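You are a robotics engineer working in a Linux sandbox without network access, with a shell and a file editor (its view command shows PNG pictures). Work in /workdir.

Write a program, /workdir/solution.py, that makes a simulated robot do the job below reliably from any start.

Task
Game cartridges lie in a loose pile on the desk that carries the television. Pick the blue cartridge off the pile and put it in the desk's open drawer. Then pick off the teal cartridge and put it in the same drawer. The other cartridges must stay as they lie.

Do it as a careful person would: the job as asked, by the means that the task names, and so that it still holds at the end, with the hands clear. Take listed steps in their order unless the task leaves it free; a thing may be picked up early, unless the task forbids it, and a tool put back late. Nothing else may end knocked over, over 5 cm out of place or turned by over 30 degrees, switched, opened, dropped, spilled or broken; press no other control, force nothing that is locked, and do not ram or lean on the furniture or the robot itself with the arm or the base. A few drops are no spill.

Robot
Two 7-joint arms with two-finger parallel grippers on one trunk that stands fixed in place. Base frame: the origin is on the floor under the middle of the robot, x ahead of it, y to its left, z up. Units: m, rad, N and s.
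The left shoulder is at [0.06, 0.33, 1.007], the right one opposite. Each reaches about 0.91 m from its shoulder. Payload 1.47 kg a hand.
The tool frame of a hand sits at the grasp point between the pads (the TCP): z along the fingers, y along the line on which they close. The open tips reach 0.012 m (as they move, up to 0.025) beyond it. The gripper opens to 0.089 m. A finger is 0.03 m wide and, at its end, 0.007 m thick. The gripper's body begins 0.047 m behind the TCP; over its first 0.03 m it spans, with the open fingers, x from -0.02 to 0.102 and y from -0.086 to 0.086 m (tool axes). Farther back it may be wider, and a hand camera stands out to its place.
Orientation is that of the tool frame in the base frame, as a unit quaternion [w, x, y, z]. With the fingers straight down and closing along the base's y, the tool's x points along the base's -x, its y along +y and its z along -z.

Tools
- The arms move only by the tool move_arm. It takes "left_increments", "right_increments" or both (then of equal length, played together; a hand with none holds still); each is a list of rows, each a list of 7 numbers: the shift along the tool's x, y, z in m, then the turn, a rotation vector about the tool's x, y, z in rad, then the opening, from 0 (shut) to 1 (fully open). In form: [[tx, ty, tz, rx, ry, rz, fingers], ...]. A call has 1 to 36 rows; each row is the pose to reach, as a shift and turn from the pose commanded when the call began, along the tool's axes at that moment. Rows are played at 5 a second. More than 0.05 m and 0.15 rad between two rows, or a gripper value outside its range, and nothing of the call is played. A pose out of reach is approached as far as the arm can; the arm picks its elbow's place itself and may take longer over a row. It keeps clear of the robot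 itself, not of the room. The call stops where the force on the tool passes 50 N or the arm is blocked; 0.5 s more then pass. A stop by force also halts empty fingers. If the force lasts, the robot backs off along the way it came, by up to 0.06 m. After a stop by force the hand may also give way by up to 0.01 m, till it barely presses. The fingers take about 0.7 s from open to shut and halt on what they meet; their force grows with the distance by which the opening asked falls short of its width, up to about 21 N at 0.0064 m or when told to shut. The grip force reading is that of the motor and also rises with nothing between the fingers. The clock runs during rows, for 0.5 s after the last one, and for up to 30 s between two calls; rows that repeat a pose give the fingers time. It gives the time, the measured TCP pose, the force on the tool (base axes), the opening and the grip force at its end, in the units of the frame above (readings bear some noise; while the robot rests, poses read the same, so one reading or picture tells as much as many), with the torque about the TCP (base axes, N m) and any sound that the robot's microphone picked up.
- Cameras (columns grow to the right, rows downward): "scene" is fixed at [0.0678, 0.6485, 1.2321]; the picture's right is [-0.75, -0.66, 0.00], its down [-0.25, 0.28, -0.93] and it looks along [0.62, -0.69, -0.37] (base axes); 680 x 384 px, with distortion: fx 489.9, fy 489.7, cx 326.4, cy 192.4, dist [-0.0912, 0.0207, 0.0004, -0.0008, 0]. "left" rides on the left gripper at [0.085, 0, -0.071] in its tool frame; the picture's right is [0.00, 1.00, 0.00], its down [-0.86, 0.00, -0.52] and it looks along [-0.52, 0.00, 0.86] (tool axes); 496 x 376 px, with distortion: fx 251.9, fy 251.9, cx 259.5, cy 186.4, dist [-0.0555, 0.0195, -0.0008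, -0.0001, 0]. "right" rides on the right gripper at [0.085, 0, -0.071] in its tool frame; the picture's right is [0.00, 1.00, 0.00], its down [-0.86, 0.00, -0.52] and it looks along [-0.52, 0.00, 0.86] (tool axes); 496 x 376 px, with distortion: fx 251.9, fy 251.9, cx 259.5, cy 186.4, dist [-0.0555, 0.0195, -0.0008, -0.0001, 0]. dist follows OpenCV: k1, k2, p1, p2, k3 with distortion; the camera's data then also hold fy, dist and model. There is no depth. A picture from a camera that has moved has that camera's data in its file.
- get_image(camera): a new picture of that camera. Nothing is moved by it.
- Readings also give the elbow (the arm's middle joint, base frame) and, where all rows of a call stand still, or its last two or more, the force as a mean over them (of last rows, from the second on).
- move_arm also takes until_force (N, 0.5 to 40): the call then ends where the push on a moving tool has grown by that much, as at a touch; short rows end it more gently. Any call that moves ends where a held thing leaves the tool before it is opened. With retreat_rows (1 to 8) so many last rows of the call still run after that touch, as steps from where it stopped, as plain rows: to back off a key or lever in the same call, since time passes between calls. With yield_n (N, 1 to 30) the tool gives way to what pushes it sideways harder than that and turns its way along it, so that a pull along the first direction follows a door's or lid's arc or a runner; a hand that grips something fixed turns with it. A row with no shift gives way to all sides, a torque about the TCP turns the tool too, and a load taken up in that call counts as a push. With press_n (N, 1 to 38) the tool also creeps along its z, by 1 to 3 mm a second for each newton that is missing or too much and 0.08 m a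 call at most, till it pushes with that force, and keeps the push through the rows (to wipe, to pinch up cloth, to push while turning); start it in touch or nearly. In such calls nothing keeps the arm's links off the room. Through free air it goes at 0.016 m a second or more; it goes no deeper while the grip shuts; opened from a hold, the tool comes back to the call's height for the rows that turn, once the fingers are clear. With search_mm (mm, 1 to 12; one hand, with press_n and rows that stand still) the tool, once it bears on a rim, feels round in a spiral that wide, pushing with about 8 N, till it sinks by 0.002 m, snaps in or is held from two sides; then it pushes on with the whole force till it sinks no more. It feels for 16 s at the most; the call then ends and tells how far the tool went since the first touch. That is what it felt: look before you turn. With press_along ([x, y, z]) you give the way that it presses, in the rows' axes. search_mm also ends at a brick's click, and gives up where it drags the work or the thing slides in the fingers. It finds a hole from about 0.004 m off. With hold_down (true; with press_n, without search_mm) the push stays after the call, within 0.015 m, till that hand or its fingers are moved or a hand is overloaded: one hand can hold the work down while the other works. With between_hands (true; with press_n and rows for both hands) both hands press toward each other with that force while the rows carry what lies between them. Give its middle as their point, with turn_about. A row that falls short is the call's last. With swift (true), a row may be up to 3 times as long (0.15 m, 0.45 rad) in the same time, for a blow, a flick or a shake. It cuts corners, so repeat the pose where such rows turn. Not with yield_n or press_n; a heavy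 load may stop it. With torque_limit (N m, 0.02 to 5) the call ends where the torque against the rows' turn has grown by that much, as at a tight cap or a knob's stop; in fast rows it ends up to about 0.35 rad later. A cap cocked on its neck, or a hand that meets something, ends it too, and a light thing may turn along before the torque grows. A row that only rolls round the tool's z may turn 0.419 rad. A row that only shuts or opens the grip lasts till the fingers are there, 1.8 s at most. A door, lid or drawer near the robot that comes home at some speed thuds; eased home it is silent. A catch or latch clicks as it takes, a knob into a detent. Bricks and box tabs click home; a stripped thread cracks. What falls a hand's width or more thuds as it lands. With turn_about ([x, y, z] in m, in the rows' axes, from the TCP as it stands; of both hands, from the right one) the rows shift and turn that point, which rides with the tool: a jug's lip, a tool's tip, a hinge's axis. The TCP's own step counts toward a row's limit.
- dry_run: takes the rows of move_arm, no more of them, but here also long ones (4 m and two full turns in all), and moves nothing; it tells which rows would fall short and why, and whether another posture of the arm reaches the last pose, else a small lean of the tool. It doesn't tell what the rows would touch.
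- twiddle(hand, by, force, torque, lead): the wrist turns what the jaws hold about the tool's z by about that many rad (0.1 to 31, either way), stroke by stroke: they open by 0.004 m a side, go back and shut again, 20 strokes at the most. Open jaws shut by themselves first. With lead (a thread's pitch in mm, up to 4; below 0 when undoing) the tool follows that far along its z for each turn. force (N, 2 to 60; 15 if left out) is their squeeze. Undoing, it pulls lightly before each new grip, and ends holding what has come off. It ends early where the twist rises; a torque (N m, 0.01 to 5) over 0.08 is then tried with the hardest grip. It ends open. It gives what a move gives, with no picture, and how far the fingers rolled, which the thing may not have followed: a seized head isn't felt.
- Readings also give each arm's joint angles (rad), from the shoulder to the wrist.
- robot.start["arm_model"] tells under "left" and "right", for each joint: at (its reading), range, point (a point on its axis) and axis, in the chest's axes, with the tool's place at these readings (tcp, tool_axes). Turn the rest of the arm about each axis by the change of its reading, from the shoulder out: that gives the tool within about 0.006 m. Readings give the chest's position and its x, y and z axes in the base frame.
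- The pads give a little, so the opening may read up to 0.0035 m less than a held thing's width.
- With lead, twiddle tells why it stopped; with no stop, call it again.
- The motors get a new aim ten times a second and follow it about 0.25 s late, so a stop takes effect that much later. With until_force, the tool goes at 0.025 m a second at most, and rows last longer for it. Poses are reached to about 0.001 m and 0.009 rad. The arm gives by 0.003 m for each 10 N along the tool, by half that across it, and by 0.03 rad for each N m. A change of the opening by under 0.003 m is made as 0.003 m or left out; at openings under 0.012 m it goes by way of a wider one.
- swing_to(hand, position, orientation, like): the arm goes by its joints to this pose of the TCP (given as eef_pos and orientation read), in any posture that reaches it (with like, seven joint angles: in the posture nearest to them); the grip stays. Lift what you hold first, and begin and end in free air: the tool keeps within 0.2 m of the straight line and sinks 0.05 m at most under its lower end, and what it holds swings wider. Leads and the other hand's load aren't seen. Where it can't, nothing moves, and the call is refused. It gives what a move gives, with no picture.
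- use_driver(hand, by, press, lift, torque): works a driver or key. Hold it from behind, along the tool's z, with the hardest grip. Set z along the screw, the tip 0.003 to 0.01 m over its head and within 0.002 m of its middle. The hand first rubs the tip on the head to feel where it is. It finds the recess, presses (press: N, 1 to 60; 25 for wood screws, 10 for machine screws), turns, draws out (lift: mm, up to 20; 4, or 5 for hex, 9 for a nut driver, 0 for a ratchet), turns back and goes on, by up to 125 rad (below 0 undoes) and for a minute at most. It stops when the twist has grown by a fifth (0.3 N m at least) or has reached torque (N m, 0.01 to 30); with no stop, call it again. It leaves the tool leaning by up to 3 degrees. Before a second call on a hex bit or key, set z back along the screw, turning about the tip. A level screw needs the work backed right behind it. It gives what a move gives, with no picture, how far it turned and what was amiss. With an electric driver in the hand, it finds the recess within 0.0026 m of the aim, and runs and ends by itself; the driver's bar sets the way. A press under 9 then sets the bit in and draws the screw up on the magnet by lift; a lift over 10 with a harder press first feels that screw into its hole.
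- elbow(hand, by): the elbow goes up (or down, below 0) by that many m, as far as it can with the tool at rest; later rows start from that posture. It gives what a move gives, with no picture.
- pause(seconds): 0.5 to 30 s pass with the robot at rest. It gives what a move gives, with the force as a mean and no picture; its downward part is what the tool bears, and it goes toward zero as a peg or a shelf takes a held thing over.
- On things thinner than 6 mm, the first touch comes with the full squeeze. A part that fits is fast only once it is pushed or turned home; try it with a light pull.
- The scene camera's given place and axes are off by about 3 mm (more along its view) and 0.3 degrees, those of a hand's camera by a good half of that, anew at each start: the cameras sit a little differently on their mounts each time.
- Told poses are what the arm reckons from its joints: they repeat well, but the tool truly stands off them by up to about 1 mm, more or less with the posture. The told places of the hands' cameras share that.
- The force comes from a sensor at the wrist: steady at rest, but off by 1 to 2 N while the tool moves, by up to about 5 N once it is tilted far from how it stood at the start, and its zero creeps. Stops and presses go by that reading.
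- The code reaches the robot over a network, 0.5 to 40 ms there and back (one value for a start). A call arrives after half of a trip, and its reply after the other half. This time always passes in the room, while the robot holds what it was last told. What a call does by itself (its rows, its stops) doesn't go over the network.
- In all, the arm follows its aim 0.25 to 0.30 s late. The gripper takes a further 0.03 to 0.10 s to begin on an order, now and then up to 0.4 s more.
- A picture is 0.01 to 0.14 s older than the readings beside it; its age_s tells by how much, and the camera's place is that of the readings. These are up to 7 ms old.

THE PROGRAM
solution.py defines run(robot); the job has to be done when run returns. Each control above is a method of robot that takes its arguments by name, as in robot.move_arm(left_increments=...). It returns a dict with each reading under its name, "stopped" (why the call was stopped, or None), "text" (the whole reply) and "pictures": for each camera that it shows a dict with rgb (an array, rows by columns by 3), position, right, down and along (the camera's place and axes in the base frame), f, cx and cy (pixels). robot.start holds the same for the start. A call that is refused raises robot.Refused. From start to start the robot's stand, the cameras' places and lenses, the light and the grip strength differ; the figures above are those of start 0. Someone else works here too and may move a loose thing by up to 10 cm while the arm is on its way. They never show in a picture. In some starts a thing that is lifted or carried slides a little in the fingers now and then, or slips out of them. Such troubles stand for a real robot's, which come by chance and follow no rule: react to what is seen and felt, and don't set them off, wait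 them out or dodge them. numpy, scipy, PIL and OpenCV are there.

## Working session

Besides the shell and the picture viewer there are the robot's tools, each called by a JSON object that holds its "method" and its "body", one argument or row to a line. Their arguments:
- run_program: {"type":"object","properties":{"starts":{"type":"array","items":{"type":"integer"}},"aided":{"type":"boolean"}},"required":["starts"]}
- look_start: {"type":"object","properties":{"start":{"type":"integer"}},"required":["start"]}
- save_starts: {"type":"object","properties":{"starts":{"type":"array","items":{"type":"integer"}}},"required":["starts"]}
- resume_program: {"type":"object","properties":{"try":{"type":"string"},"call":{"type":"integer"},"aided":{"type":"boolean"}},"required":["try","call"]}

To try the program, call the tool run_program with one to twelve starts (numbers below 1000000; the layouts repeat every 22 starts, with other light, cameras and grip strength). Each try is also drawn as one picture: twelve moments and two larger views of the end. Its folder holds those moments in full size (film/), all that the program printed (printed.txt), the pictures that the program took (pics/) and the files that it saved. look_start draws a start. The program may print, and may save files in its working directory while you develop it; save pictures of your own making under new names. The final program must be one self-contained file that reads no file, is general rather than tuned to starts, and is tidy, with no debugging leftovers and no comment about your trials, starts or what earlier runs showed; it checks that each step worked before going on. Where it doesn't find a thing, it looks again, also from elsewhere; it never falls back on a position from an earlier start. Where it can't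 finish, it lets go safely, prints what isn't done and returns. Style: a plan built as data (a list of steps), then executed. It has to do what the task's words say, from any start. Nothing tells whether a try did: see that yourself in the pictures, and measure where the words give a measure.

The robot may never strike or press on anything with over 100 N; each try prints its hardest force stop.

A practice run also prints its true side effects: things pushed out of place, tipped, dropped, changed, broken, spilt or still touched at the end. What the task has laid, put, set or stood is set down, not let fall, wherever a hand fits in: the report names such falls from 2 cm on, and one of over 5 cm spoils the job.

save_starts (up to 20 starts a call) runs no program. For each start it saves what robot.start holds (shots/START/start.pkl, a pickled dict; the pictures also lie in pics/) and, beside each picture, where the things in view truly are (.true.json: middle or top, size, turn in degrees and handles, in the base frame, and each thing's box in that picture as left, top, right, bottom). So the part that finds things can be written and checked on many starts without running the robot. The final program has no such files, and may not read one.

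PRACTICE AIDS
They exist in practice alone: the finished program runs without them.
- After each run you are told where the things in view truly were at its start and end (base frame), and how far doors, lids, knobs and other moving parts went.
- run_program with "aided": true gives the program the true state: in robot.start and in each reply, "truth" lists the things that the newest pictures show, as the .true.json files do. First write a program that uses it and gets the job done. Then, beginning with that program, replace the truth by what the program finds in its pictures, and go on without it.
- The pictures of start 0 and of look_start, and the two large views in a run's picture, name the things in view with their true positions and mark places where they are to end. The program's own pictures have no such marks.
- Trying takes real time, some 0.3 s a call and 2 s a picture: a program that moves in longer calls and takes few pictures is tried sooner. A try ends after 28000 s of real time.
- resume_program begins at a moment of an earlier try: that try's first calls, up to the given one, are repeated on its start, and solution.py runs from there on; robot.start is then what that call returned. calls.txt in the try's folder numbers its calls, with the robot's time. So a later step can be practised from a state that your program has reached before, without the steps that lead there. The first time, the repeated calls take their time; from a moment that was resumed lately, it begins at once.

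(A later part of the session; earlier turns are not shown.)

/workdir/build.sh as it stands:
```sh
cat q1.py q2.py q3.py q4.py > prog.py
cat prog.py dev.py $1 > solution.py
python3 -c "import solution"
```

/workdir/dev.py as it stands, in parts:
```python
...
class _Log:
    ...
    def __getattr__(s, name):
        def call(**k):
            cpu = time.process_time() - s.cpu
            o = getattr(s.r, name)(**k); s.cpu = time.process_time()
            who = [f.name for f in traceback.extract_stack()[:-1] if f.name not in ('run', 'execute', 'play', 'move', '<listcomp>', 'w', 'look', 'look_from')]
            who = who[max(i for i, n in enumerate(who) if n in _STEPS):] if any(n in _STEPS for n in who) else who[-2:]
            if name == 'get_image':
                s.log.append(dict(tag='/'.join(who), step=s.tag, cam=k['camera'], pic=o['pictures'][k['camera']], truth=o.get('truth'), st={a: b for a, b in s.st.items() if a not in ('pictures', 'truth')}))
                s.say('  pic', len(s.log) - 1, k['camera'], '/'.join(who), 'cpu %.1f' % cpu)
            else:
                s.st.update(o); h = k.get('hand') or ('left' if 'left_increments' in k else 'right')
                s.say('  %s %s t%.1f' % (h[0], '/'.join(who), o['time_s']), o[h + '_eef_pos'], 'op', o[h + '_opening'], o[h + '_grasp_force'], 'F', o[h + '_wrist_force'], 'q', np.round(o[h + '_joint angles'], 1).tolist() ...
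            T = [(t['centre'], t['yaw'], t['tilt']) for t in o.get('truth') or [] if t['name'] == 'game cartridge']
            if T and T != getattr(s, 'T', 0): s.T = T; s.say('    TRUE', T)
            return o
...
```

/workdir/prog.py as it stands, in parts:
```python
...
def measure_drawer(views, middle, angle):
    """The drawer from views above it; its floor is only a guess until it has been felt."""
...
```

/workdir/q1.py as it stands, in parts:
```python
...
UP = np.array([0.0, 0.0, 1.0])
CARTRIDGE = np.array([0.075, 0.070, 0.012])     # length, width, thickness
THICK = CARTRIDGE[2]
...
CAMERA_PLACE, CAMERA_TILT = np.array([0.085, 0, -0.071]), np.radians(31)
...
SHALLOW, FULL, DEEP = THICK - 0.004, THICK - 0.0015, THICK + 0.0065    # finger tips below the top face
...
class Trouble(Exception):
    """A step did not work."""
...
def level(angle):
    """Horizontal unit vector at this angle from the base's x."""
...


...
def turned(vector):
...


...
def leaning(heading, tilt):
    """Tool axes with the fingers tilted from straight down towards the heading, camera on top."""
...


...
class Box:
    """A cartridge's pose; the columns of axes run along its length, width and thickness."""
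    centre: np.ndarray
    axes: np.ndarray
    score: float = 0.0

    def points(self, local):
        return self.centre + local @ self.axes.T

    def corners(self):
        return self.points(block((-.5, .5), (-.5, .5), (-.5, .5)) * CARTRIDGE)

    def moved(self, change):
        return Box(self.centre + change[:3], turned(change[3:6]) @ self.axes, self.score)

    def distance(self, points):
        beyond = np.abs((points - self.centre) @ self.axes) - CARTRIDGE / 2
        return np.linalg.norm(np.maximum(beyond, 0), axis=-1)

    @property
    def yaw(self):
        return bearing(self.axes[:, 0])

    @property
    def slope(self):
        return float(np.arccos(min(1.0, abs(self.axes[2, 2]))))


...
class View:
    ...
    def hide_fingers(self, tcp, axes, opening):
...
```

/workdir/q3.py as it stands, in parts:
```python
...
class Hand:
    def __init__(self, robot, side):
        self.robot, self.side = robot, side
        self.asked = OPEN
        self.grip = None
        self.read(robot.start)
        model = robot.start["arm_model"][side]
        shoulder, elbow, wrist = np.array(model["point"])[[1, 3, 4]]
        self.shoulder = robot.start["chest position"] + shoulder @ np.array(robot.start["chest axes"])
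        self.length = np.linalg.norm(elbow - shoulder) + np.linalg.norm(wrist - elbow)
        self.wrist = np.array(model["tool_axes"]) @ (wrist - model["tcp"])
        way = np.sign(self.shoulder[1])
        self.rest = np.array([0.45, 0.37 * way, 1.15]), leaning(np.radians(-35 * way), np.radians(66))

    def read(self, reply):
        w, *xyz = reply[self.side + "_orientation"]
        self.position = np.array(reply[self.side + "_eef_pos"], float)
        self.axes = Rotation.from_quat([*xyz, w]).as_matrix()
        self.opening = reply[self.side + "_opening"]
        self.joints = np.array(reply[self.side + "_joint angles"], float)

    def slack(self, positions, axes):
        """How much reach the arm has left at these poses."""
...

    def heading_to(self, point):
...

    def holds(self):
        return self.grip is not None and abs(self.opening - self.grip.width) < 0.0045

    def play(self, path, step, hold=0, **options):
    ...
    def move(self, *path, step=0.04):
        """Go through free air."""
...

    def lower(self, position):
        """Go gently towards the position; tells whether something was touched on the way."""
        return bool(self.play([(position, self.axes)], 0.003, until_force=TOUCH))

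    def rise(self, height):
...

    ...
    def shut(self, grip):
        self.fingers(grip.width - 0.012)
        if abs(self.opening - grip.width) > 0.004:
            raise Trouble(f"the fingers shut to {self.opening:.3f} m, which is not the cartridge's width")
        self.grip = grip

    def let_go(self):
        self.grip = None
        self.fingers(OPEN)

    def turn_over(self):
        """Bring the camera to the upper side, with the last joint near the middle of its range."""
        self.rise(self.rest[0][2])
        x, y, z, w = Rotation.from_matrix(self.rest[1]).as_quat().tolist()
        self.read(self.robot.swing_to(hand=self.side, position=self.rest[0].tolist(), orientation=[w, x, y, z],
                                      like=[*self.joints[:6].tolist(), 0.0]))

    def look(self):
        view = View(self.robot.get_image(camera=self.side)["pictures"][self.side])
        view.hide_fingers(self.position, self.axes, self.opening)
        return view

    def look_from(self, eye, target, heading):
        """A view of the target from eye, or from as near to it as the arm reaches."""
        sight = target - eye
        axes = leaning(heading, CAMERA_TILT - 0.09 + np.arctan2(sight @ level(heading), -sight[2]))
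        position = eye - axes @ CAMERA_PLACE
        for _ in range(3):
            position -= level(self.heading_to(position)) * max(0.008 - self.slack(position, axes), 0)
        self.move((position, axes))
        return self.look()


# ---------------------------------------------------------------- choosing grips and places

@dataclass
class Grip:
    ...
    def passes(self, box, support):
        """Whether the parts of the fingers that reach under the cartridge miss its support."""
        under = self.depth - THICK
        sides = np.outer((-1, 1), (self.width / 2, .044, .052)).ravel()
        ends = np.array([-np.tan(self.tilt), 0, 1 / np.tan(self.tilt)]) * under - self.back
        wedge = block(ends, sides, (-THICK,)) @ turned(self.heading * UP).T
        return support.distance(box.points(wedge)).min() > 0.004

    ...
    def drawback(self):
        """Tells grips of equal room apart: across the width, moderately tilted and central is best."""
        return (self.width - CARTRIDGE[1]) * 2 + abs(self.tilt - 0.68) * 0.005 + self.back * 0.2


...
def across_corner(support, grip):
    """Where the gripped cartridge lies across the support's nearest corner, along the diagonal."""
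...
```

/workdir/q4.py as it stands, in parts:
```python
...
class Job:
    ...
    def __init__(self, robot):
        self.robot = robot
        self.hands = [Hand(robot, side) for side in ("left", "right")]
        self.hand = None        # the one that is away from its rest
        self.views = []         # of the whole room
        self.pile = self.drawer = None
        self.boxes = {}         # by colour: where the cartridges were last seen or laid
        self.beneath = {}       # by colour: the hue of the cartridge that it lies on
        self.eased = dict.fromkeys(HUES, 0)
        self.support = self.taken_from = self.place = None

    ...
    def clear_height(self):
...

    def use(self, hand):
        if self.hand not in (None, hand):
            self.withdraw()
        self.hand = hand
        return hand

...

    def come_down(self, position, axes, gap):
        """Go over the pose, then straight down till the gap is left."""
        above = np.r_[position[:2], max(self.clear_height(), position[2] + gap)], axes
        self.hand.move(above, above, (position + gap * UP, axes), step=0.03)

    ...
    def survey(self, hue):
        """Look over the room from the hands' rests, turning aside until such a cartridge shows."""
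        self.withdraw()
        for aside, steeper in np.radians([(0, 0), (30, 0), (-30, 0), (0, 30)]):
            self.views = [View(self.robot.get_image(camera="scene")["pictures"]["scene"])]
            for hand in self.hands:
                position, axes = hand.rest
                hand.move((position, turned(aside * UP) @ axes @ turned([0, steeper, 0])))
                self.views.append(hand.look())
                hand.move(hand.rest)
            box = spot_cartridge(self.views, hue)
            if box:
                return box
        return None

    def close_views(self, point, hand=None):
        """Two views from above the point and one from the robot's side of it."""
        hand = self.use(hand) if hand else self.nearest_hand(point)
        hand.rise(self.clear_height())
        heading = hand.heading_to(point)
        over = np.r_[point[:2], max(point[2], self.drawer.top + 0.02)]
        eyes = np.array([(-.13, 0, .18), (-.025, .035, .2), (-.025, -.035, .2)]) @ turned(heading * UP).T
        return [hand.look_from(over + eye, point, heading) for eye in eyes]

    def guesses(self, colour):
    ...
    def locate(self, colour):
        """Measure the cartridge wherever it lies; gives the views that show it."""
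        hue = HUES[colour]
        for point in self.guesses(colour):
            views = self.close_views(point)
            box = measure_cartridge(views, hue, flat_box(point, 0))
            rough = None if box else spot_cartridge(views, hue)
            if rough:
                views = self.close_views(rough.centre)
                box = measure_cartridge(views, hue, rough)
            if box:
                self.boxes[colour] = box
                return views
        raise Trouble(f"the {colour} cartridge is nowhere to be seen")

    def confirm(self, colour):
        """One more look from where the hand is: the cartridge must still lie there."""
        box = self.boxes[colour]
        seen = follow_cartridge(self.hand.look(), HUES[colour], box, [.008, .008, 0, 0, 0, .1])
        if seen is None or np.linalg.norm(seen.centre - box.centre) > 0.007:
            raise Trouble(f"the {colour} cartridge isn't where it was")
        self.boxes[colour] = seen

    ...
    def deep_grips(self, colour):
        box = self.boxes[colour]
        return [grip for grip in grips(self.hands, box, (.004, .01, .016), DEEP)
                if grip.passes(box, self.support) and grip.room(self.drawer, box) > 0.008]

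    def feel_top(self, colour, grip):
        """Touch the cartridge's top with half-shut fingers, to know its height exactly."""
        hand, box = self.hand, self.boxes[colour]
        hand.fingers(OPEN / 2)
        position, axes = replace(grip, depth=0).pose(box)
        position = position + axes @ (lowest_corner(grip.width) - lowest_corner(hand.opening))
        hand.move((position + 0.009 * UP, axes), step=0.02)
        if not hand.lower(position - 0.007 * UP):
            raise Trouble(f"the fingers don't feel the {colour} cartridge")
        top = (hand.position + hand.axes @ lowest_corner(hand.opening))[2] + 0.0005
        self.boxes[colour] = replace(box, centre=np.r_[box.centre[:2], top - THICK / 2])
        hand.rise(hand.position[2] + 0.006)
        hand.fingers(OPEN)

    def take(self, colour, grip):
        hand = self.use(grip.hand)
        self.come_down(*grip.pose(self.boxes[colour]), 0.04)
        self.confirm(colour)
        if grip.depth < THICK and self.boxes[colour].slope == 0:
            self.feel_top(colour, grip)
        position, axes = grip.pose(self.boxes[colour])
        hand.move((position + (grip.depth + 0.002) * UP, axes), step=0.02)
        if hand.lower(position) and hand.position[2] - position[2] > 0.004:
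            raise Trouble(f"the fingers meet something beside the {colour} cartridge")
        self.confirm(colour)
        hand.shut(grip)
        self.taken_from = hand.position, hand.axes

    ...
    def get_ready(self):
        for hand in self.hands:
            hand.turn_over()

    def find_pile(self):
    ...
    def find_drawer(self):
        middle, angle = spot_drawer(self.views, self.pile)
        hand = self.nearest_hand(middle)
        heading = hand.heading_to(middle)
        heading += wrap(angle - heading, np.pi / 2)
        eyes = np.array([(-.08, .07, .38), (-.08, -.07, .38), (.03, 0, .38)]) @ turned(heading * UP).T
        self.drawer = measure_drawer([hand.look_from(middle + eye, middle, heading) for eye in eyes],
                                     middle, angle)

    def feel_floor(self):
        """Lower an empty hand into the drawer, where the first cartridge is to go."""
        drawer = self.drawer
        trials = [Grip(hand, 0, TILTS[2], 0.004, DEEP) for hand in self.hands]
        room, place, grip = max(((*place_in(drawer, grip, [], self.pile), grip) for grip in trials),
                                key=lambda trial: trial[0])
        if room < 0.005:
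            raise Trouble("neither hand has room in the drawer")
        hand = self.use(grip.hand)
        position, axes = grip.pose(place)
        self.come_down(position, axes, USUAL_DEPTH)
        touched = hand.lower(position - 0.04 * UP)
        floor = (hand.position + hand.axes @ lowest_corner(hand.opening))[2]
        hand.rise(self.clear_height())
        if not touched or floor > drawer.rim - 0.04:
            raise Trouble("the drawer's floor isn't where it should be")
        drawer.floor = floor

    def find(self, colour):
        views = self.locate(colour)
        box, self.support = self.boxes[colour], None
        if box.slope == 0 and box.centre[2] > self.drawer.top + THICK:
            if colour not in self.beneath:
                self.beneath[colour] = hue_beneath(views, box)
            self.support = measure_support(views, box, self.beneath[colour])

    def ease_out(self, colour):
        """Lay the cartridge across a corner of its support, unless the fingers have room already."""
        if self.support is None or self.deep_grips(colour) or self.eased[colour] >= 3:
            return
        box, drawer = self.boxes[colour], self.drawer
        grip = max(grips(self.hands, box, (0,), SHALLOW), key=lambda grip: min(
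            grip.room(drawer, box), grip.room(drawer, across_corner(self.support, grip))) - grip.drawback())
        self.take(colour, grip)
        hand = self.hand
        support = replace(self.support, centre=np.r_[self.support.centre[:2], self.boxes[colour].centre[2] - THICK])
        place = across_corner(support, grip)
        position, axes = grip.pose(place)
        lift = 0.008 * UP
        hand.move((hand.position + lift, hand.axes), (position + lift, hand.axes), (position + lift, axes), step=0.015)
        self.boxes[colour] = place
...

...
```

View /workdir/view/a.png

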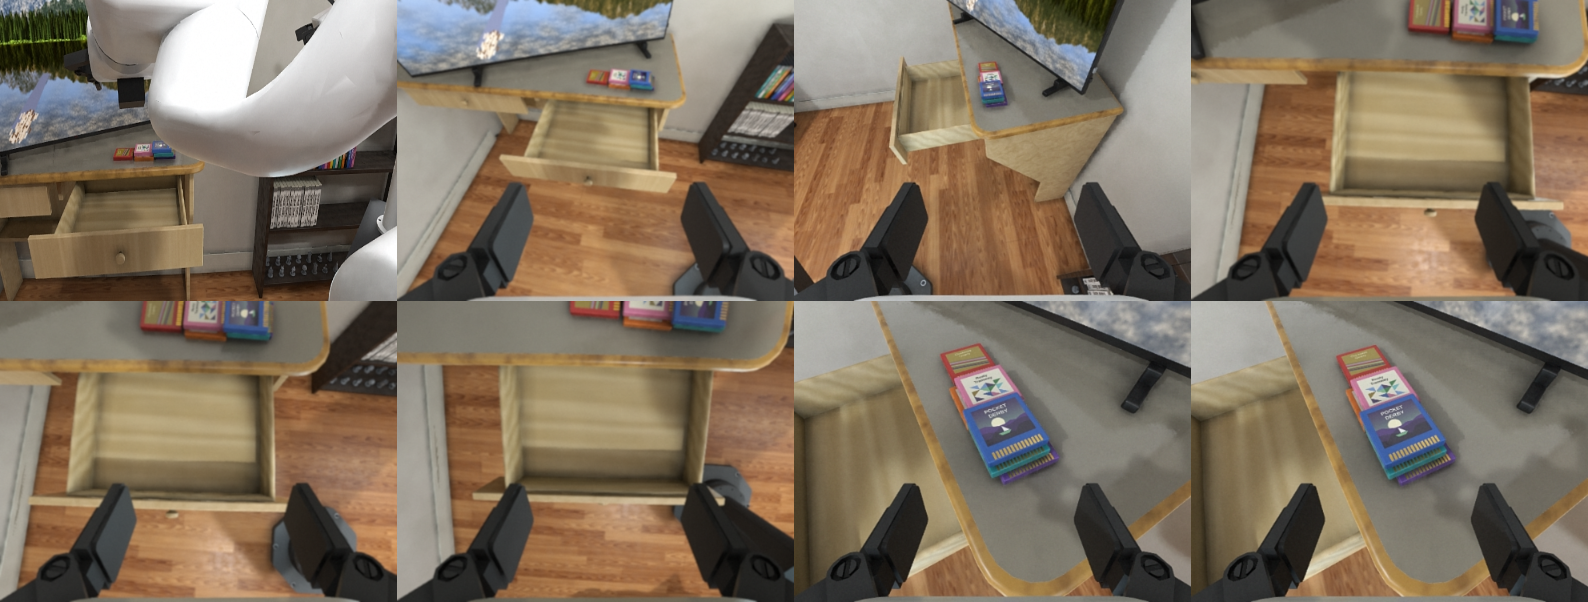

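```bash
cd /workdir && python3 - <<'E'
def sub(f,a,b):
    s=open(f).read();assert s.count(a)==1,(f,a,s.count(a));open(f,'w').write(s.replace(a,b))
s=open('q3.py').read()
a=s.index('    def turn_over');b=s.index('    def look(self)')
s=s[:a]+s[b:]
a=s.index('    def look_from');b=s.index('\n\n# ---------------------------------------------------------------- choosing')
s=s[:a]+'''    def viewpoint(self, eye, target, heading):
        """The pose that shows the target from eye, or from as near to it as the arm reaches."""
        sight = target - eye
        axes = leaning(heading, CAMERA_TILT - 0.09 + np.arctan2(sight @ level(heading), -sight[2]))
        position = eye - axes @ CAMERA_PLACE
        for _ in range(3):
            position -= level(self.heading_to(position)) * max(0.008 - self.slack(position, axes), 0)
        return position, axes
'''+s[b:]
s=s.replace('''    def lower(self, position):''','''    def swing(self, position, axes):
        """Go by the joints, high above the furniture, and arrive with the elbow up."""
        x, y, z, w = Rotation.from_matrix(axes).as_quat().tolist()
        reply = self.robot.swing_to(hand=self.side, position=position.tolist(), orientation=[w, x, y, z],
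                                    like=POSTURE)
        self.read(reply)
        if reply["stopped"]:
            raise Trouble(f"the {self.side} arm was stopped: {reply['stopped']}")

    def lower(self, position):''')
s=s.replace('''        self.joints = np.array(reply[self.side + "_joint angles"], float)
''','')
open('q3.py','w').write(s)
sub('q1.py','TILTS =','POSTURE = [0.3, 0.7, 0.0, 1.4, 0.0, 0.7, -0.7]  # joint angles of either arm: forward, elbow up\nTILTS =')
s=open('q4.py').read()
a=s.index('    def use(self');b=s.index('    def come_down')
s=s[:a]+'''    def use(self, hand, point):
        """Bring this hand out over the point, once the other has gone to its rest."""
        if self.hand is not hand:
            self.withdraw()
            self.hand = hand
            over = np.r_[point[:2], self.pile[2]]
            hand.swing(*hand.viewpoint(over + 0.25 * UP - 0.04 * level(hand.heading_to(point)), over,
                                       hand.heading_to(point)))
        return hand

    def nearest_hand(self, point):
        return self.use(min(self.hands, key=lambda hand: np.linalg.norm(point - hand.shoulder)), point)

    def withdraw(self):
        if self.hand:
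            self.hand.rise(self.clear_height() + 0.07)
            self.hand.swing(*self.hand.rest)
            self.hand = None

'''+s[b:]
open('q4.py','w').write(s)
sub('q4.py','''                hand.move((position, turned(aside * UP) @ axes @ turned([0, steeper, 0])))
                self.views.append(hand.look())
                hand.move(hand.rest)
''','''                if aside or steeper:
                    hand.swing(position, turned(aside * UP) @ axes @ turned([0, -steeper, 0]))
                self.views.append(hand.look())
''')
sub('q4.py','''    def close_views(self, point, hand=None):''','''    def close_views(self, point):''')
sub('q4.py','self.use(hand) if hand else self.nearest_hand(point)','self.nearest_hand(point)')
sub('q4.py','''        return [hand.look_from(over + eye, point, heading) for eye in eyes]
''','''        views = []
        for eye in eyes:
            hand.move(hand.viewpoint(over + eye, point, heading))
            views.append(hand.look())
        return views
''')
sub('q4.py','''        hand = self.use(grip.hand)
        self.come_down(*grip''','''        hand = self.use(grip.hand, self.boxes[colour].centre)
        self.come_down(*grip''')
sub('q4.py','hand = self.use(grip.hand)\n','hand = self.use(grip.hand, place.centre)\n')
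sub('q4.py','''            hand.turn_over()
''','''            hand.rise(hand.rest[0][2])
            hand.swing(*hand.rest)
''')
sub('q4.py','''        self.drawer = measure_drawer([hand.look_from(middle + eye, middle, heading) for eye in eyes],
                                     middle, angle)
''','''        hand.rise(self.clear_height() + 0.07)
        views = []
        for eye in eyes:
            hand.swing(*hand.viewpoint(middle + eye, middle, heading))
            views.append(hand.look())
        self.drawer = measure_drawer(views, middle, angle)
''')
E
sed -i "s/'look', 'look_from'/'look'/" dev.py; sh build.sh
```

```text
(no output)
```

{"method": "run_program", "body": {
  "starts": [0,1],
  "aided": true
}}

```text
start 0: the program ran to its end; ended at 211 s after 140 calls; force stops 0; side effects: none; picture: runs/009_start0/film.png
truly, at the start (base frame, m): game cartridge middle [0.843, -0.055, 0.83], turned -45.0 degrees; near maple desk drawer compartment top [0.804, 0.156, 0.678], turned -132.0 degrees; game cartridge middle [0.838, -0.06, 0.818], turned -45.0 degrees; game cartridge middle [0.9, -0.012, 0.818], turned -45.0 degrees
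truly, at the end (base frame, m): game cartridge middle [0.749, 0.134, 0.684], turned -45.0 degrees; near maple desk drawer compartment top [0.804, 0.156, 0.678], turned -132.0 degrees; game cartridge middle [0.875, 0.262, 0.684], turned -53.0 degrees; game cartridge middle [0.901, -0.012, 0.818], turned -45.0 degrees
truly, parts that move: near maple desk drawer slides from 0 (shut) to 280 (open) mm: 280 at the start, 280 to 280 on the way, 280 at the end; television source button slides from 0 (shut) to 3 (open) mm: -0 at the start, -0 to -0 on the way, -0 at the end; television power button slides from 0 (shut) to 3 (open) mm: -0 at the start, -0 to -0 on the way, -0 at the end
Could not pick the teal cartridge off the pile: the fingers meet something beside the teal cartridge.
Could not put the teal cartridge in the drawer: the cartridge is no longer between the fingers.
Both cartridges lie in the drawer.

start 1: the program ran to its end; ended at 117 s after 79 calls; force stops 0; side effects: none; picture: runs/009_start1/film.png
truly, at the start (base frame, m): game cartridge middle [0.737, -0.02, 0.83], turned -45.0 degrees; near maple desk drawer compartment top [0.698, 0.192, 0.678], turned -132.0 degrees; game cartridge middle [0.732, -0.024, 0.818], turned -45.0 degrees; game cartridge middle [0.794, 0.023, 0.818], turned -45.0 degrees
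truly, at the end (base frame, m): game cartridge middle [0.63, 0.217, 0.684], turned 3.0 degrees; near maple desk drawer compartment top [0.698, 0.192, 0.678], turned -132.0 degrees; game cartridge middle [0.663, 0.129, 0.684], turned -89.0 degrees; game cartridge middle [0.794, 0.023, 0.818], turned -45.0 degrees
truly, parts that move: alarm clock hour button slides from 0 (shut) to 3 (open) mm: -0 at the start, -0 to -0 on the way, -0 at the end; near maple desk drawer slides from 0 (shut) to 280 (open) mm: 280 at the start, 280 to 280 on the way, 280 at the end; television source button slides from 0 (shut) to 3 (open) mm: -0 at the start, -0 to -0 on the way, -0 at the end; television power button slides from 0 (shut) to 3 (open) mm: -0 at the start, -0 to -0 on the way, -0 at the end
Both cartridges lie in the drawer.
```

```bash
cd /workdir && cat > lg.py <<'E'
import sys,re
run=sys.argv[1];a=int(sys.argv[2]) if len(sys.argv)>2 else 0;b=int(sys.argv[3]) if len(sys.argv)>3 else 9999
full='-q' in sys.argv
for i,l in enumerate(open(f'runs/{run}/log.txt')):
    if not a<=i<b: continue
    l=l.rstrip()
    if 'withdraw' in l or 'viewpoint' in l or ('close_views' in l and 'cpu 0.0' in l) or 'get_ready' in l or 'survey' in l: continue
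    if 'TRUE' in l:
        T=eval(l.split('TRUE')[1]);l='    TRUE '+' '.join('%d,%d,%d/%d%s'%(*[round(1000*x) for x in c],y,'' if t==90 else '/t%d'%t) for c,y,t in T)
    if not full:l=re.sub(r' q \[.*?\]','',l)
    l=l.replace(' cpu 0.0','').replace('stopped in row','st').replace('the force on the tool changed by as muc','touch')
    print(i,l)
E
python3 lg.py 009_start0 28
```

```text
28     TRUE 843,-55,830/-45 838,-60,818/-45 900,-12,818/-45 956,44,806/-45 891,-7,806/-45 840,-72,806/-45
29   l feel_floor/lower t27.6 [0.871, 0.2504, 0.6974] op 0.0887 0.0 F [0.5, -0.8, 0.1] st 27 (left hand): touch
30   l feel_floor/rise t29.5 [0.8703, 0.2505, 0.8838] op 0.0887 0.1 F [0.2, -0.6, -1.0]
31 STEP find ('blue',)
35     TRUE 843,-55,830/-45 838,-60,818/-45 900,-12,818/-45
37     TRUE 843,-55,830/-45 838,-60,818/-45 900,-12,818/-45 840,-72,806/-45 891,-7,806/-45 956,44,806/-45
44   > measure_cartridge [0.8427, -0.0517, 0.8272] yaw45.0 sl0.0 sc0.78
45 STEP ease_out ('blue',)
46 STEP pick ('blue',)
47   r pick/take/come_down t46.8 [0.8426, -0.0529, 0.886] op 0.0887 0.0 F [-0.4, -0.3, 0.0] cpu 1.1
48   pic 9 right pick/take/confirm
49   > follow_cartridge [0.8425, -0.0518, 0.8272] yaw45.0 sl0.0 sc0.80
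50   r pick/take t47.8 [0.8423, -0.0514, 0.8581] op 0.0887 0.0 F [-0.2, 0.2, 0.0]
51   r pick/take/lower t49.1 [0.8421, -0.0523, 0.8468] op 0.0887 0.2 F [-0.2, -0.4, -0.1]
52   pic 10 right pick/take/confirm
53   > follow_cartridge [0.8426, -0.0525, 0.8272] yaw45.4 sl0.0 sc0.59
54   r pick/take/shut/fingers t51.1 [0.8424, -0.0522, 0.8483] op 0.07 20.7 F [0.2, -0.2, 2.4]
55     TRUE 842,-54,830/-45 838,-60,818/-45 900,-12,818/-45 840,-72,806/-45 891,-7,806/-45 956,44,806/-45
56   > take ('right', array([ 0., 40.]), 0, np.float64(0.0105), '[0.8426, -0.0525, 0.8272] yaw45.4 sl0.0 sc0.59', '[0.7497, 0.1355, 0.6845] yaw44.7 sl0.0 sc0.00')
57   r pick t52.2 [0.8416, -0.0521, 0.8829] op 0.07 21.4 F [-0.2, -0.5, -0.9]
58     TRUE 842,-54,865/-45 838,-60,818/-45 900,-12,818/-45 840,-72,806/-45 891,-7,806/-45 956,44,806/-45
59   pic 11 right pick
60     TRUE 842,-54,864/-45 838,-60,818/-45 900,-12,818/-45 840,-72,806/-45 891,-7,806/-45 956,44,806/-45
61 STEP put ('blue',)
62   r put/come_down t55.7 [0.75, 0.1348, 0.7251] op 0.07 20.9 F [-0.3, -0.6, -0.2]
63     TRUE 750,134,703/-45/t88 838,-60,818/-45 900,-12,818/-45 891,-7,806/-45 956,44,806/-45 840,-72,806/-45
64   r put/set_down/lower t57.9 [0.7492, 0.1355, 0.7069] op 0.07 20.6 F [-0.1, -0.6, 0.1] st 8 (right hand): touch
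65     TRUE 750,134,685/-45/t88 838,-60,818/-45 900,-12,818/-45 891,-7,806/-45 956,44,806/-45 840,-72,806/-45
66   r put/set_down/let_go/fingers t59.6 [0.7492, 0.1355, 0.7069] op 0.0887 0.1 F [-0.3, -0.3, 0.0]
67     TRUE 749,134,684/-45 838,-60,818/-45 900,-12,818/-45 891,-7,806/-45 956,44,806/-45 840,-72,806/-45
68   r put/set_down/rise t61.5 [0.7493, 0.1352, 0.8848] op 0.0887 0.0 F [-0.6, 0.2, 0.3]
69 STEP check ('blue',)
72     TRUE 749,134,684/-45 838,-60,818/-45 900,-12,818/-45 891,-7,806/-45 840,-72,806/-45 956,44,806/-45
74     TRUE 749,134,684/-45 838,-60,818/-45 900,-12,818/-45
76     TRUE 749,134,684/-45 838,-60,818/-45 900,-12,818/-45 891,-7,806/-45 840,-72,806/-45 956,44,806/-45
80     TRUE 749,134,684/-45 838,-60,818/-45 900,-12,818/-45 891,-7,806/-45 956,44,806/-45 840,-72,806/-45
83     TRUE 749,134,684/-45 838,-60,818/-45 900,-12,818/-45 891,-7,806/-45 840,-72,806/-45 956,44,806/-45
85   > measure_cartridge [0.7503, 0.1338, 0.6824] yaw45.0 sl0.0 sc0.79
86 STEP find ('teal',)
90     TRUE 749,134,684/-45 838,-60,818/-45 900,-12,818/-45
92     TRUE 749,134,684/-45 838,-60,818/-45 900,-12,818/-45 840,-72,806/-45 891,-7,806/-45 956,44,806/-45
99   > measure_cartridge [0.8377, -0.056, 0.8165] yaw45.0 sl0.0 sc0.66
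100 STEP ease_out ('teal',)
101 STEP pick ('teal',)
105     TRUE 749,134,684/-45 838,-60,818/-45 900,-12,818/-45
106   l pick/take/use/swing t91.4 [0.7763, -0.0236, 0.9684] op 0.0887 0.1 F [0.7, -0.5, -0.2]
107     TRUE 749,134,684/-45 838,-60,818/-45 900,-12,818/-45 840,-72,806/-45 891,-7,806/-45 956,44,806/-45
108   l pick/take/come_down t94.1 [0.8338, -0.0552, 0.8733] op 0.0887 0.0 F [0.8, -0.6, 0.2]
109   pic 18 left pick/take/confirm
110   > follow_cartridge [0.8374, -0.0621, 0.8165] yaw44.9 sl0.0 sc0.94
111   l pick/take t95.3 [0.8346, -0.0595, 0.8471] op 0.0887 0.0 F [0.9, -1.0, 0.2]
112   l pick/take/lower t96.6 [0.8351, -0.0597, 0.8432] op 0.0887 0.3 F [1.1, -0.6, 1.0] st 4 (left hand): touchh
113 TROUBLE take the fingers meet something beside the teal cartridge
114 TROUBLE pick the fingers meet something beside the teal cartridge
115 STEP recover ()
116   l recover/let_go/fingers t98.2 [0.8352, -0.0596, 0.8432] op 0.0887 0.9 F [0.9, -0.6, 0.8]
117   l recover/rise t99.1 [0.8342, -0.059, 0.8844] op 0.0887 0.2 F [0.8, -0.5, 0.1]
118 STEP find ('teal',)
122     TRUE 749,134,684/-45 838,-60,818/-45 900,-12,818/-45
124     TRUE 749,134,684/-45 838,-60,818/-45 900,-12,818/-45 840,-72,806/-45 891,-7,806/-45 956,44,806/-45
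131   > measure_cartridge [0.8388, -0.058, 0.8146] yaw44.8 sl0.0 sc0.83
132   > hue_beneath 265.0
133   > measure_support [0.8395, -0.073, 0.8026] yaw44.6 sl0.0 sc0.43
134 STEP ease_out ('teal',)
135   r ease_out/take/come_down t115.0 [0.8382, -0.058, 0.8761] op 0.0887 0.0 F [-0.4, 0.1, 0.0] cpu 1.5
136   pic 22 right ease_out/take/confirm
137   > follow_cartridge [0.8373, -0.0565, 0.8146] yaw45.0 sl0.0 sc0.95
138   r ease_out/take/feel_top/fingers t117.0 [0.8382, -0.0579, 0.8764] op 0.0445 0.0 F [-0.3, 0.0, -0.2]
139   r ease_out/take/feel_top t117.9 [0.8355, -0.0592, 0.8577] op 0.0445 0.1 F [0.2, -0.6, -0.5]
140   r ease_out/take/feel_top/lower t119.3 [0.8351, -0.0591, 0.8509] op 0.0445 0.2 F [0.0, -0.2, 1.0] st 4 (right hand): touch
141     TRUE 749,134,684/-45 838,-60,818/-45 901,-12,818/-45 840,-72,806/-45 891,-7,806/-45 956,44,806/-45
142   r ease_out/take/feel_top/rise t120.0 [0.8349, -0.0591, 0.857] op 0.0445 0.0 F [0.1, -0.5, -0.7]
143   r ease_out/take/feel_top/fingers t122.0 [0.8349, -0.0592, 0.857] op 0.0887 0.1 F [-0.2, -0.4, -0.3]
144   r ease_out/take t123.5 [0.8368, -0.0582, 0.8492] op 0.0887 0.1 F [-0.3, -0.4, -0.3]
145   r ease_out/take/lower t124.8 [0.838, -0.0561, 0.8404] op 0.0887 0.1 F [0.0, -0.1, -0.1]
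146   pic 23 right ease_out/take/confirm
147   > follow_cartridge [0.8379, -0.0581, 0.8179] yaw45.0 sl0.0 sc0.61
148   r ease_out/take/shut/fingers t126.6 [0.838, -0.0561, 0.8403] op 0.07 20.8 F [-0.2, -0.2, 0.0]
149     TRUE 749,134,684/-45 837,-58,818/-45 901,-12,818/-45 840,-72,806/-45 891,-7,806/-45 956,44,806/-45
150   > take ('right', array([ 0., 40.]), 0, np.float64(0.008), '[0.8379, -0.0581, 0.8179] yaw45.0 sl0.0 sc0.61', '[0.8748, 0.2515, 0.6845] yaw-62.3 sl0.0 sc0.00')
151   r ease_out t129.5 [0.8108, -0.0733, 0.8479] op 0.07 20.4 F [0.1, -0.3, -0.7]
152     TRUE 749,134,684/-45 810,-75,826/-88 901,-12,818/-45 840,-72,806/-45 891,-7,806/-45 956,44,806/-45
153   r ease_out/set_down/lower t130.9 [0.8116, -0.0741, 0.8402] op 0.07 20.3 F [0.2, -0.8, 0.2] st 5 (right hand): touch
154     TRUE 749,134,684/-45 811,-76,818/-88 901,-12,818/-45 840,-72,806/-45 891,-7,806/-45 956,44,806/-45
155   r ease_out/set_down/let_go/fingers t132.7 [0.8116, -0.0741, 0.8402] op 0.0887 0.1 F [-0.1, -0.7, 0.0]
156   r ease_out/set_down/rise t133.8 [0.8109, -0.0735, 0.8845] op 0.0887 0.0 F [-0.1, -0.4, 0.0]
157 STEP find ('teal',)
164   > measure_cartridge [0.811, -0.0731, 0.8131] yaw2.4 sl0.0 sc0.54
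165   > measure_support [0.8444, -0.0653, 0.8011] yaw-45.7 sl0.0 sc0.50
166 STEP pick ('teal',)
170     TRUE 749,134,684/-45 811,-76,818/-88 901,-12,818/-45
171   l pick/take/use/swing t148.9 [0.7509, -0.0391, 0.9678] op 0.0887 0.2 F [0.4, -1.0, -0.3]
172     TRUE 749,134,684/-45 811,-76,818/-88 901,-12,818/-45 840,-72,806/-45 891,-7,806/-45 956,44,806/-45
173   l pick/take/come_down t151.8 [0.8033, -0.0744, 0.8642] op 0.0887 0.1 F [0.9, -0.9, -1.2]
174   pic 27 left pick/take/confirm
175   > follow_cartridge [0.8118, -0.0766, 0.8131] yaw2.1 sl0.0 sc0.67
176   l pick/take t152.6 [0.8036, -0.077, 0.8454] op 0.0887 0.0 F [0.2, -0.9, -0.6]
177   l pick/take/lower t154.7 [0.804, -0.0769, 0.8233] op 0.0887 0.1 F [0.5, -0.6, -0.9]
178   pic 28 left pick/take/confirm
179   > follow_cartridge [0.8102, -0.0773, 0.8131] yaw2.5 sl0.0 sc0.49
180   l pick/take/shut/fingers t156.5 [0.8036, -0.0773, 0.8241] op 0.07 20.6 F [0.1, -1.8, 1.8]
181     TRUE 749,134,684/-45 810,-76,818/-87 901,-12,818/-45 840,-72,806/-45 891,-7,806/-45 956,44,806/-45
182   > take ('left', array([ 0., 48.]), 0.004, np.float64(0.0185), '[0.8102, -0.0773, 0.8131] yaw2.5 sl0.0 sc0.49', '[0.8748, 0.2515, 0.691] yaw27.7 sl0.0 sc0.00')
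183   l pick t157.9 [0.8159, -0.0743, 0.8838] op 0.07 0.2 F [0.9, -1.0, -1.0]
184     TRUE 749,134,684/-45 822,-73,862/-87/t80 901,-12,818/-45 840,-72,806/-45 891,-7,806/-45 956,44,806/-45
185   pic 29 left pick
186 STEP put ('teal',)
187   l put/come_down t158.4 [0.818, -0.062, 0.8828] op 0.058 0.0 F [1.0, 0.0, -1.2] st 1 (left hand): the held thing left the tool; the comman
188     TRUE 749,134,684/-45 823,-79,818/-80 901,-12,818/-45 840,-72,806/-45 891,-7,806/-45 956,44,806/-45
189 TROUBLE put the cartridge is no longer between the fingers
190 STEP recover ()
191   l recover/let_go/fingers t160.1 [0.818, -0.062, 0.8828] op 0.0887 0.0 F [0.7, -1.2, -0.7]
192 STEP find ('teal',)
196     TRUE 749,134,684/-45 823,-79,818/-80 901,-12,818/-45
198     TRUE 749,134,684/-45 823,-79,818/-80 901,-12,818/-45 840,-72,806/-45 891,-7,806/-45 956,44,806/-45
205   > measure_cartridge [0.8229, -0.077, 0.8141] yaw9.3 sl0.0 sc0.61
206   > measure_support [0.8422, -0.0682, 0.8021] yaw43.1 sl0.0 sc0.43
207 STEP ease_out ('teal',)
208 STEP pick ('teal',)
212     TRUE 749,134,684/-45 823,-79,818/-80 901,-12,818/-45
213   l pick/take/use/swing t180.2 [0.7624, -0.0452, 0.9674] op 0.0887 0.1 F [0.4, -0.5, -0.5]
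214     TRUE 749,134,684/-45 823,-79,818/-80 901,-12,818/-45 840,-72,806/-45 891,-7,806/-45 956,44,806/-45
215   l pick/take/come_down t182.7 [0.8021, -0.0806, 0.8659] op 0.0887 0.1 F [0.6, 0.0, -1.2]
216   pic 33 left pick/take/confirm
217   > follow_cartridge [0.8239, -0.0803, 0.8141] yaw9.3 sl0.0 sc0.73
218   l pick/take t183.8 [0.8025, -0.0832, 0.845] op 0.0887 0.0 F [0.5, -0.3, -1.1] cpu 0.1
219   l pick/take/lower t185.8 [0.8035, -0.0834, 0.8247] op 0.0887 0.1 F [0.2, -0.8, -1.5]
220   pic 34 left pick/take/confirm
221   > follow_cartridge [0.8243, -0.0812, 0.8141] yaw9.4 sl0.0 sc0.52
222   l pick/take/shut/fingers t187.8 [0.8033, -0.0837, 0.825] op 0.07 21.0 F [0.1, -0.9, -0.8]
223   > take ('left', array([ 0., 52.]), 0.016, np.float64(0.0185), '[0.8243, -0.0812, 0.8141] yaw9.4 sl0.0 sc0.52', '[0.8778, 0.2623, 0.691] yaw37.7 sl0.0 sc0.00')
224   l pick t189.9 [0.8099, -0.0817, 0.8823] op 0.07 20.8 F [-0.2, -0.9, -1.5]
225     TRUE 749,134,684/-45 829,-77,875/-80 901,-12,818/-45 840,-72,806/-45 891,-7,806/-45 956,44,806/-45
226   pic 35 left pick
227 STEP put ('teal',)
228   l put/come_down t194.2 [0.8621, 0.251, 0.7241] op 0.07 21.2 F [0.2, -0.7, -1.9]
229     TRUE 749,134,684/-45 877,264,717/-53 901,-12,818/-45 956,44,806/-45 891,-7,806/-45 840,-72,806/-45
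230   l put/set_down/lower t196.8 [0.8614, 0.2498, 0.702] op 0.07 21.4 F [0.6, -1.4, -0.9] st 10 (left hand): touch
231     TRUE 749,134,684/-45 876,263,695/-53 901,-12,818/-45 956,44,806/-45 891,-7,806/-45 840,-72,806/-45
232   l put/set_down/let_go/fingers t199.3 [0.8605, 0.2489, 0.7032] op 0.0887 0.1 F [0.4, -0.6, -1.6]
233     TRUE 749,134,684/-45 875,262,684/-53 901,-12,818/-45 956,44,806/-45 891,-7,806/-45 840,-72,806/-45
234   l put/set_down/rise t201.2 [0.8606, 0.2497, 0.8832] op 0.0887 0.1 F [0.8, -0.5, -1.5]
235 STEP check ('teal',)
242   > measure_cartridge [0.8764, 0.2608, 0.682] yaw37.4 sl0.0 sc0.71
246     TRUE 749,134,684/-45 875,262,684/-53 901,-12,818/-45
```

```bash
cd /workdir && cat > ed.py <<'E'
def sub(f,a,b):
    s=open(f).read();assert s.count(a)==1,(f,a,s.count(a));open(f,'w').write(s.replace(a,b))
def between(f,a,b,new):
    s=open(f).read();i=s.index(a);j=s.index(b,i);open(f,'w').write(s[:i]+new+s[j:])
E
python3 - <<'E'
from ed import *
sub('q1.py','''    @property
    def slope(self):
        return float(np.arccos(min(1.0, abs(self.axes[2, 2]))))
''','''    @property
    def slope(self):
        return float(np.arccos(min(1.0, abs(self.axes[2, 2]))))

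    @property
    def flat(self):
        return self.slope < 0.01
''')
sub('q4.py','self.boxes[colour].slope == 0','self.boxes[colour].flat')
sub('q4.py','if box.slope == 0 and box.centre[2] > self.drawer.top + THICK:','if box.flat and box.centre[2] > self.drawer.top + 0.75 * THICK:')
sub('q3.py','''        self.grip = None
        self.read(robot.start)''','''        self.grip = None
        self.unseen = 0.0       # by how much things have felt higher than its camera shows them
        self.read(robot.start)''')
sub('q3.py','''        self.opening = reply[self.side + "_opening"]
''','''        self.opening = reply[self.side + "_opening"]
        self.squeeze = reply[self.side + "_grasp_force"]
''')
sub('q3.py','''        return self.grip is not None and abs(self.opening - self.grip.width) < 0.0045
''','''        return self.grip is not None and abs(self.opening - self.grip.width) < 0.0045 and self.squeeze > 5
''')
sub('q3.py','''        if abs(self.opening - grip.width) > 0.004:
            raise Trouble(f"the fingers shut to {self.opening:.3f} m, which is not the cartridge's width")
        self.grip = grip
''','''        self.grip = grip
        if not self.holds():
            raise Trouble(f"the fingers shut to {self.opening:.3f} m without a hold on the cartridge")
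''')
sub('q3.py','''        view.hide_fingers(''','''        view.position += self.unseen * UP
        view.hide_fingers(''')
sub('q3.py','return support.distance(box.points(wedge)).min() > 0.004','return support.distance(box.points(wedge)).min() > 0.006')
sub('q3.py','(self.width - CARTRIDGE[1]) * 2 +','(self.width - CARTRIDGE[1]) * 4 +')
sub('q4.py','(.004, .01, .016), DEEP','(.008, .014, .02), DEEP')
sub('q4.py','0.004, DEEP','0.008, DEEP')
sub('q4.py','''        self.boxes[colour] = replace(box, centre=np.r_[box.centre[:2], top - THICK / 2])
''','''        error = top - THICK / 2 - box.centre[2]
        self.seen_by.unseen += error
        self.boxes[colour] = replace(box, centre=box.centre + error * UP)
        if self.support:
            self.support = replace(self.support, centre=self.support.centre + error * UP)
''')
sub('q4.py','''                self.boxes[colour] = box
                return views''','''                self.boxes[colour], self.seen_by = box, self.hand
                return views''')
sub('q4.py','self.support = self.taken_from = self.place = None','self.seen_by = self.support = self.taken_from = self.place = None')
sub('q4.py','''        support = replace(self.support, centre=np.r_[self.support.centre[:2], self.boxes[colour].centre[2] - THICK])
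        place = across_corner(support, grip)
''','''        place = across_corner(self.support, grip)
''')
sub('q4.py','[.008, .008, 0, 0, 0, .1]','[.012, .012, 0, 0, 0, .1]')
sub('q4.py','box.centre) > 0.007','box.centre) > 0.012')
sub('q4.py','''position - 0.007 * UP):''','''position - 0.010 * UP):''')
sub('q4.py','''hand.move((position + 0.009 * UP, axes), step=0.02)''','''hand.move((position + 0.012 * UP, axes), step=0.02)''')
E
sh build.sh
```

```text
(no output)
```

{"method": "run_program", "body": {
  "starts": [5,6,8,10,13,14],
  "aided": true
}}

```text
start 5: the program ran to its end; ended at 190 s after 132 calls; force stops 0; side effects: none; picture: runs/010_start5/film.png
truly, at the start (base frame, m): game cartridge middle [0.772, -0.055, 0.83], turned -45.0 degrees; near maple desk drawer compartment top [0.733, 0.157, 0.678], turned -132.0 degrees; game cartridge middle [0.768, -0.059, 0.818], turned -45.0 degrees; game cartridge middle [0.829, -0.012, 0.818], turned -45.0 degrees; game cartridge middle [0.769, -0.072, 0.806], turned -45.0 degrees
truly, at the end (base frame, m): game cartridge middle [0.799, 0.264, 0.684], turned -44.0 degrees; near maple desk drawer compartment top [0.733, 0.157, 0.678], turned -132.0 degrees; game cartridge middle [0.743, -0.078, 0.818], turned -52.0 degrees; game cartridge middle [0.829, -0.012, 0.818], turned -45.0 degrees; game cartridge middle [0.769, -0.072, 0.806], turned -45.0 degrees; game cartridge middle [0.821, -0.006, 0.806], turned -45.0 degrees; game cartridge middle [0.886, 0.045, 0.806], turned -45.0 degrees; near maple desk drawer middle [0.713, 0.179, 0.699], slid to 0.28 (shut 0.0, open 0.28)
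truly, parts that move: near maple desk drawer slides from 0 (shut) to 280 (open) mm: 280 at the start, 280 to 280 on the way, 280 at the end; television source button slides from 0 (shut) to 3 (open) mm: -0 at the start, -0 to -0 on the way, -0 at the end; television power button slides from 0 (shut) to 3 (open) mm: -0 at the start, -0 to -0 on the way, -0 at the end
Could not ease the teal cartridge out: the cartridge is no longer between the fingers.
Could not ease the teal cartridge out: the right hand didn't get where it should: out of reach.
Could not ease the teal cartridge out: the right hand didn't get where it should: out of reach.
Could not ease the teal cartridge out: the right hand didn't get where it should: out of reach.
Could not ease the teal cartridge out: the right hand didn't get where it should: out of reach.
Could not ease the teal cartridge out: the right hand didn't get where it should: out of reach.
Not done: find the teal cartridge; ease the teal cartridge out; pick the teal cartridge off the pile; put the teal cartridge in the drawer; see that the teal cartridge lies in the drawer; take the hands clear.

start 6: the program ran to its end; ended at 186 s after 121 calls; force stops 0; side effects: none; picture: runs/010_start6/film.png
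truly, at the start (base frame, m): game cartridge middle [0.843, -0.055, 0.83], turned -45.0 degrees; near maple desk drawer compartment top [0.804, 0.156, 0.678], turned -132.0 degrees; game cartridge middle [0.838, -0.06, 0.818], turned -45.0 degrees; game cartridge middle [0.9, -0.012, 0.818], turned -45.0 degrees
truly, at the end (base frame, m): game cartridge middle [0.875, 0.253, 0.684], turned -62.0 degrees; near maple desk drawer compartment top [0.804, 0.156, 0.678], turned -132.0 degrees; game cartridge middle [0.765, 0.123, 0.684], turned -75.0 degrees; game cartridge middle [0.9, -0.012, 0.818], turned -45.0 degrees
truly, parts that move: near maple desk drawer slides from 0 (shut) to 280 (open) mm: 280 at the start, 280 to 280 on the way, 280 at the end; television source button slides from 0 (shut) to 3 (open) mm: -0 at the start, -0 to -0 on the way, -0 at the end; television power button slides from 0 (shut) to 3 (open) mm: -0 at the start, -0 to -0 on the way, -0 at the end
Both cartridges lie in the drawer.

start 8: the program ran to its end; ended at 190 s after 121 calls; force stops 0; side effects: none; picture: runs/010_start8/film.png
truly, at the start (base frame, m): game cartridge middle [0.772, -0.055, 0.83], turned -45.0 degrees; near maple desk drawer compartment top [0.734, 0.156, 0.678], turned -132.0 degrees; game cartridge middle [0.768, -0.06, 0.818], turned -45.0 degrees; game cartridge middle [0.829, -0.012, 0.818], turned -45.0 degrees; game cartridge middle [0.769, -0.072, 0.806], turned -45.0 degrees
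truly, at the end (base frame, m): game cartridge middle [0.8, 0.266, 0.684], turned -44.0 degrees; near maple desk drawer compartment top [0.734, 0.156, 0.678], turned -132.0 degrees; game cartridge middle [0.742, 0.2, 0.684], turned -44.0 degrees; game cartridge middle [0.83, -0.012, 0.818], turned -45.0 degrees
truly, parts that move: near maple desk drawer slides from 0 (shut) to 280 (open) mm: 280 at the start, 280 to 280 on the way, 280 at the end; television source button slides from 0 (shut) to 3 (open) mm: -0 at the start, -0 to -0 on the way, -0 at the end; television power button slides from 0 (shut) to 3 (open) mm: -0 at the start, -0 to -0 on the way, -0 at the end
Both cartridges lie in the drawer.

start 10: the program ran to its end; ended at 189 s after 121 calls; force stops 0; side effects: none; picture: runs/010_start10/film.png
truly, at the start (base frame, m): game cartridge middle [0.772, -0.055, 0.83], turned -45.0 degrees; near maple desk drawer compartment top [0.733, 0.157, 0.678], turned -132.0 degrees; game cartridge middle [0.768, -0.059, 0.818], turned -45.0 degrees; game cartridge middle [0.829, -0.012, 0.818], turned -45.0 degrees; game cartridge middle [0.769, -0.072, 0.806], turned -45.0 degrees; near maple desk drawer middle [0.713, 0.179, 0.699], slid to 0.28 (shut 0.0, open 0.28)
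truly, at the end (base frame, m): game cartridge middle [0.799, 0.264, 0.684], turned -44.0 degrees; near maple desk drawer compartment top [0.733, 0.157, 0.678], turned -132.0 degrees; game cartridge middle [0.732, 0.19, 0.684], turned -44.0 degrees; game cartridge middle [0.83, -0.012, 0.818], turned -45.0 degrees
truly, parts that move: near maple desk drawer slides from 0 (shut) to 280 (open) mm: 280 at the start, 280 to 280 on the way, 280 at the end; television source button slides from 0 (shut) to 3 (open) mm: -0 at the start, -0 to -0 on the way, -0 at the end; television power button slides from 0 (shut) to 3 (open) mm: -0 at the start, -0 to -0 on the way, -0 at the end
Both cartridges lie in the drawer.

start 13: the program ran to its end; ended at 157 s after 100 calls; force stops 0; side effects: my cartridge was pushed out of place; picture: runs/010_start13/film.png
truly, at the start (base frame, m): game cartridge middle [0.772, -0.055, 0.83], turned -45.0 degrees; near maple desk drawer compartment top [0.733, 0.157, 0.678], turned -132.0 degrees; game cartridge middle [0.768, -0.059, 0.818], turned -45.0 degrees; game cartridge middle [0.829, -0.012, 0.818], turned -45.0 degrees; near maple desk drawer middle [0.713, 0.179, 0.699], slid to 0.28 (shut 0.0, open 0.28); game cartridge middle [0.769, -0.072, 0.806], turned -45.0 degrees
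truly, at the end (base frame, m): game cartridge middle [0.798, 0.269, 0.684], turned -43.0 degrees; near maple desk drawer compartment top [0.733, 0.157, 0.678], turned -132.0 degrees; game cartridge middle [0.671, 0.182, 0.696], turned -2.0 degrees; game cartridge middle [0.829, -0.012, 0.818], turned -45.0 degrees
truly, parts that move: near maple desk drawer slides from 0 (shut) to 280 (open) mm: 280 at the start, 280 to 280 on the way, 280 at the end; television source button slides from 0 (shut) to 3 (open) mm: -0 at the start, -0 to -0 on the way, -0 at the end; television power button slides from 0 (shut) to 3 (open) mm: -0 at the start, -0 to -0 on the way, -0 at the end
Both cartridges lie in the drawer.

start 14: the program ran to its end; ended at 183 s after 121 calls; force stops 0; side effects: none; picture: runs/010_start14/film.png
truly, at the start (base frame, m): game cartridge middle [0.772, -0.055, 0.83], turned -45.0 degrees; near maple desk drawer compartment top [0.734, 0.156, 0.678], turned -132.0 degrees; game cartridge middle [0.768, -0.06, 0.818], turned -45.0 degrees; game cartridge middle [0.829, -0.012, 0.818], turned -45.0 degrees; near maple desk drawer middle [0.713, 0.178, 0.699], slid to 0.28 (shut 0.0, open 0.28)
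truly, at the end (base frame, m): game cartridge middle [0.801, 0.268, 0.684], turned -44.0 degrees; near maple desk drawer compartment top [0.734, 0.156, 0.678], turned -132.0 degrees; game cartridge middle [0.74, 0.201, 0.684], turned -44.0 degrees; game cartridge middle [0.829, -0.012, 0.818], turned -45.0 degrees; alarm clock hour button middle [0.527, -0.76, 0.938], slid to -0.0 (shut 0.0, open 0.003)
truly, parts that move: near maple desk drawer slides from 0 (shut) to 280 (open) mm: 280 at the start, 280 to 280 on the way, 280 at the end; alarm clock hour button slides from 0 (shut) to 3 (open) mm: -0 at the start, -0 to -0 on the way, -0 at the end; television source button slides from 0 (shut) to 3 (open) mm: -0 at the start, -0 to -0 on the way, -0 at the end; television power button slides from 0 (shut) to 3 (open) mm: -0 at the start, -0 to -0 on the way, -0 at the end
Both cartridges lie in the drawer.
```

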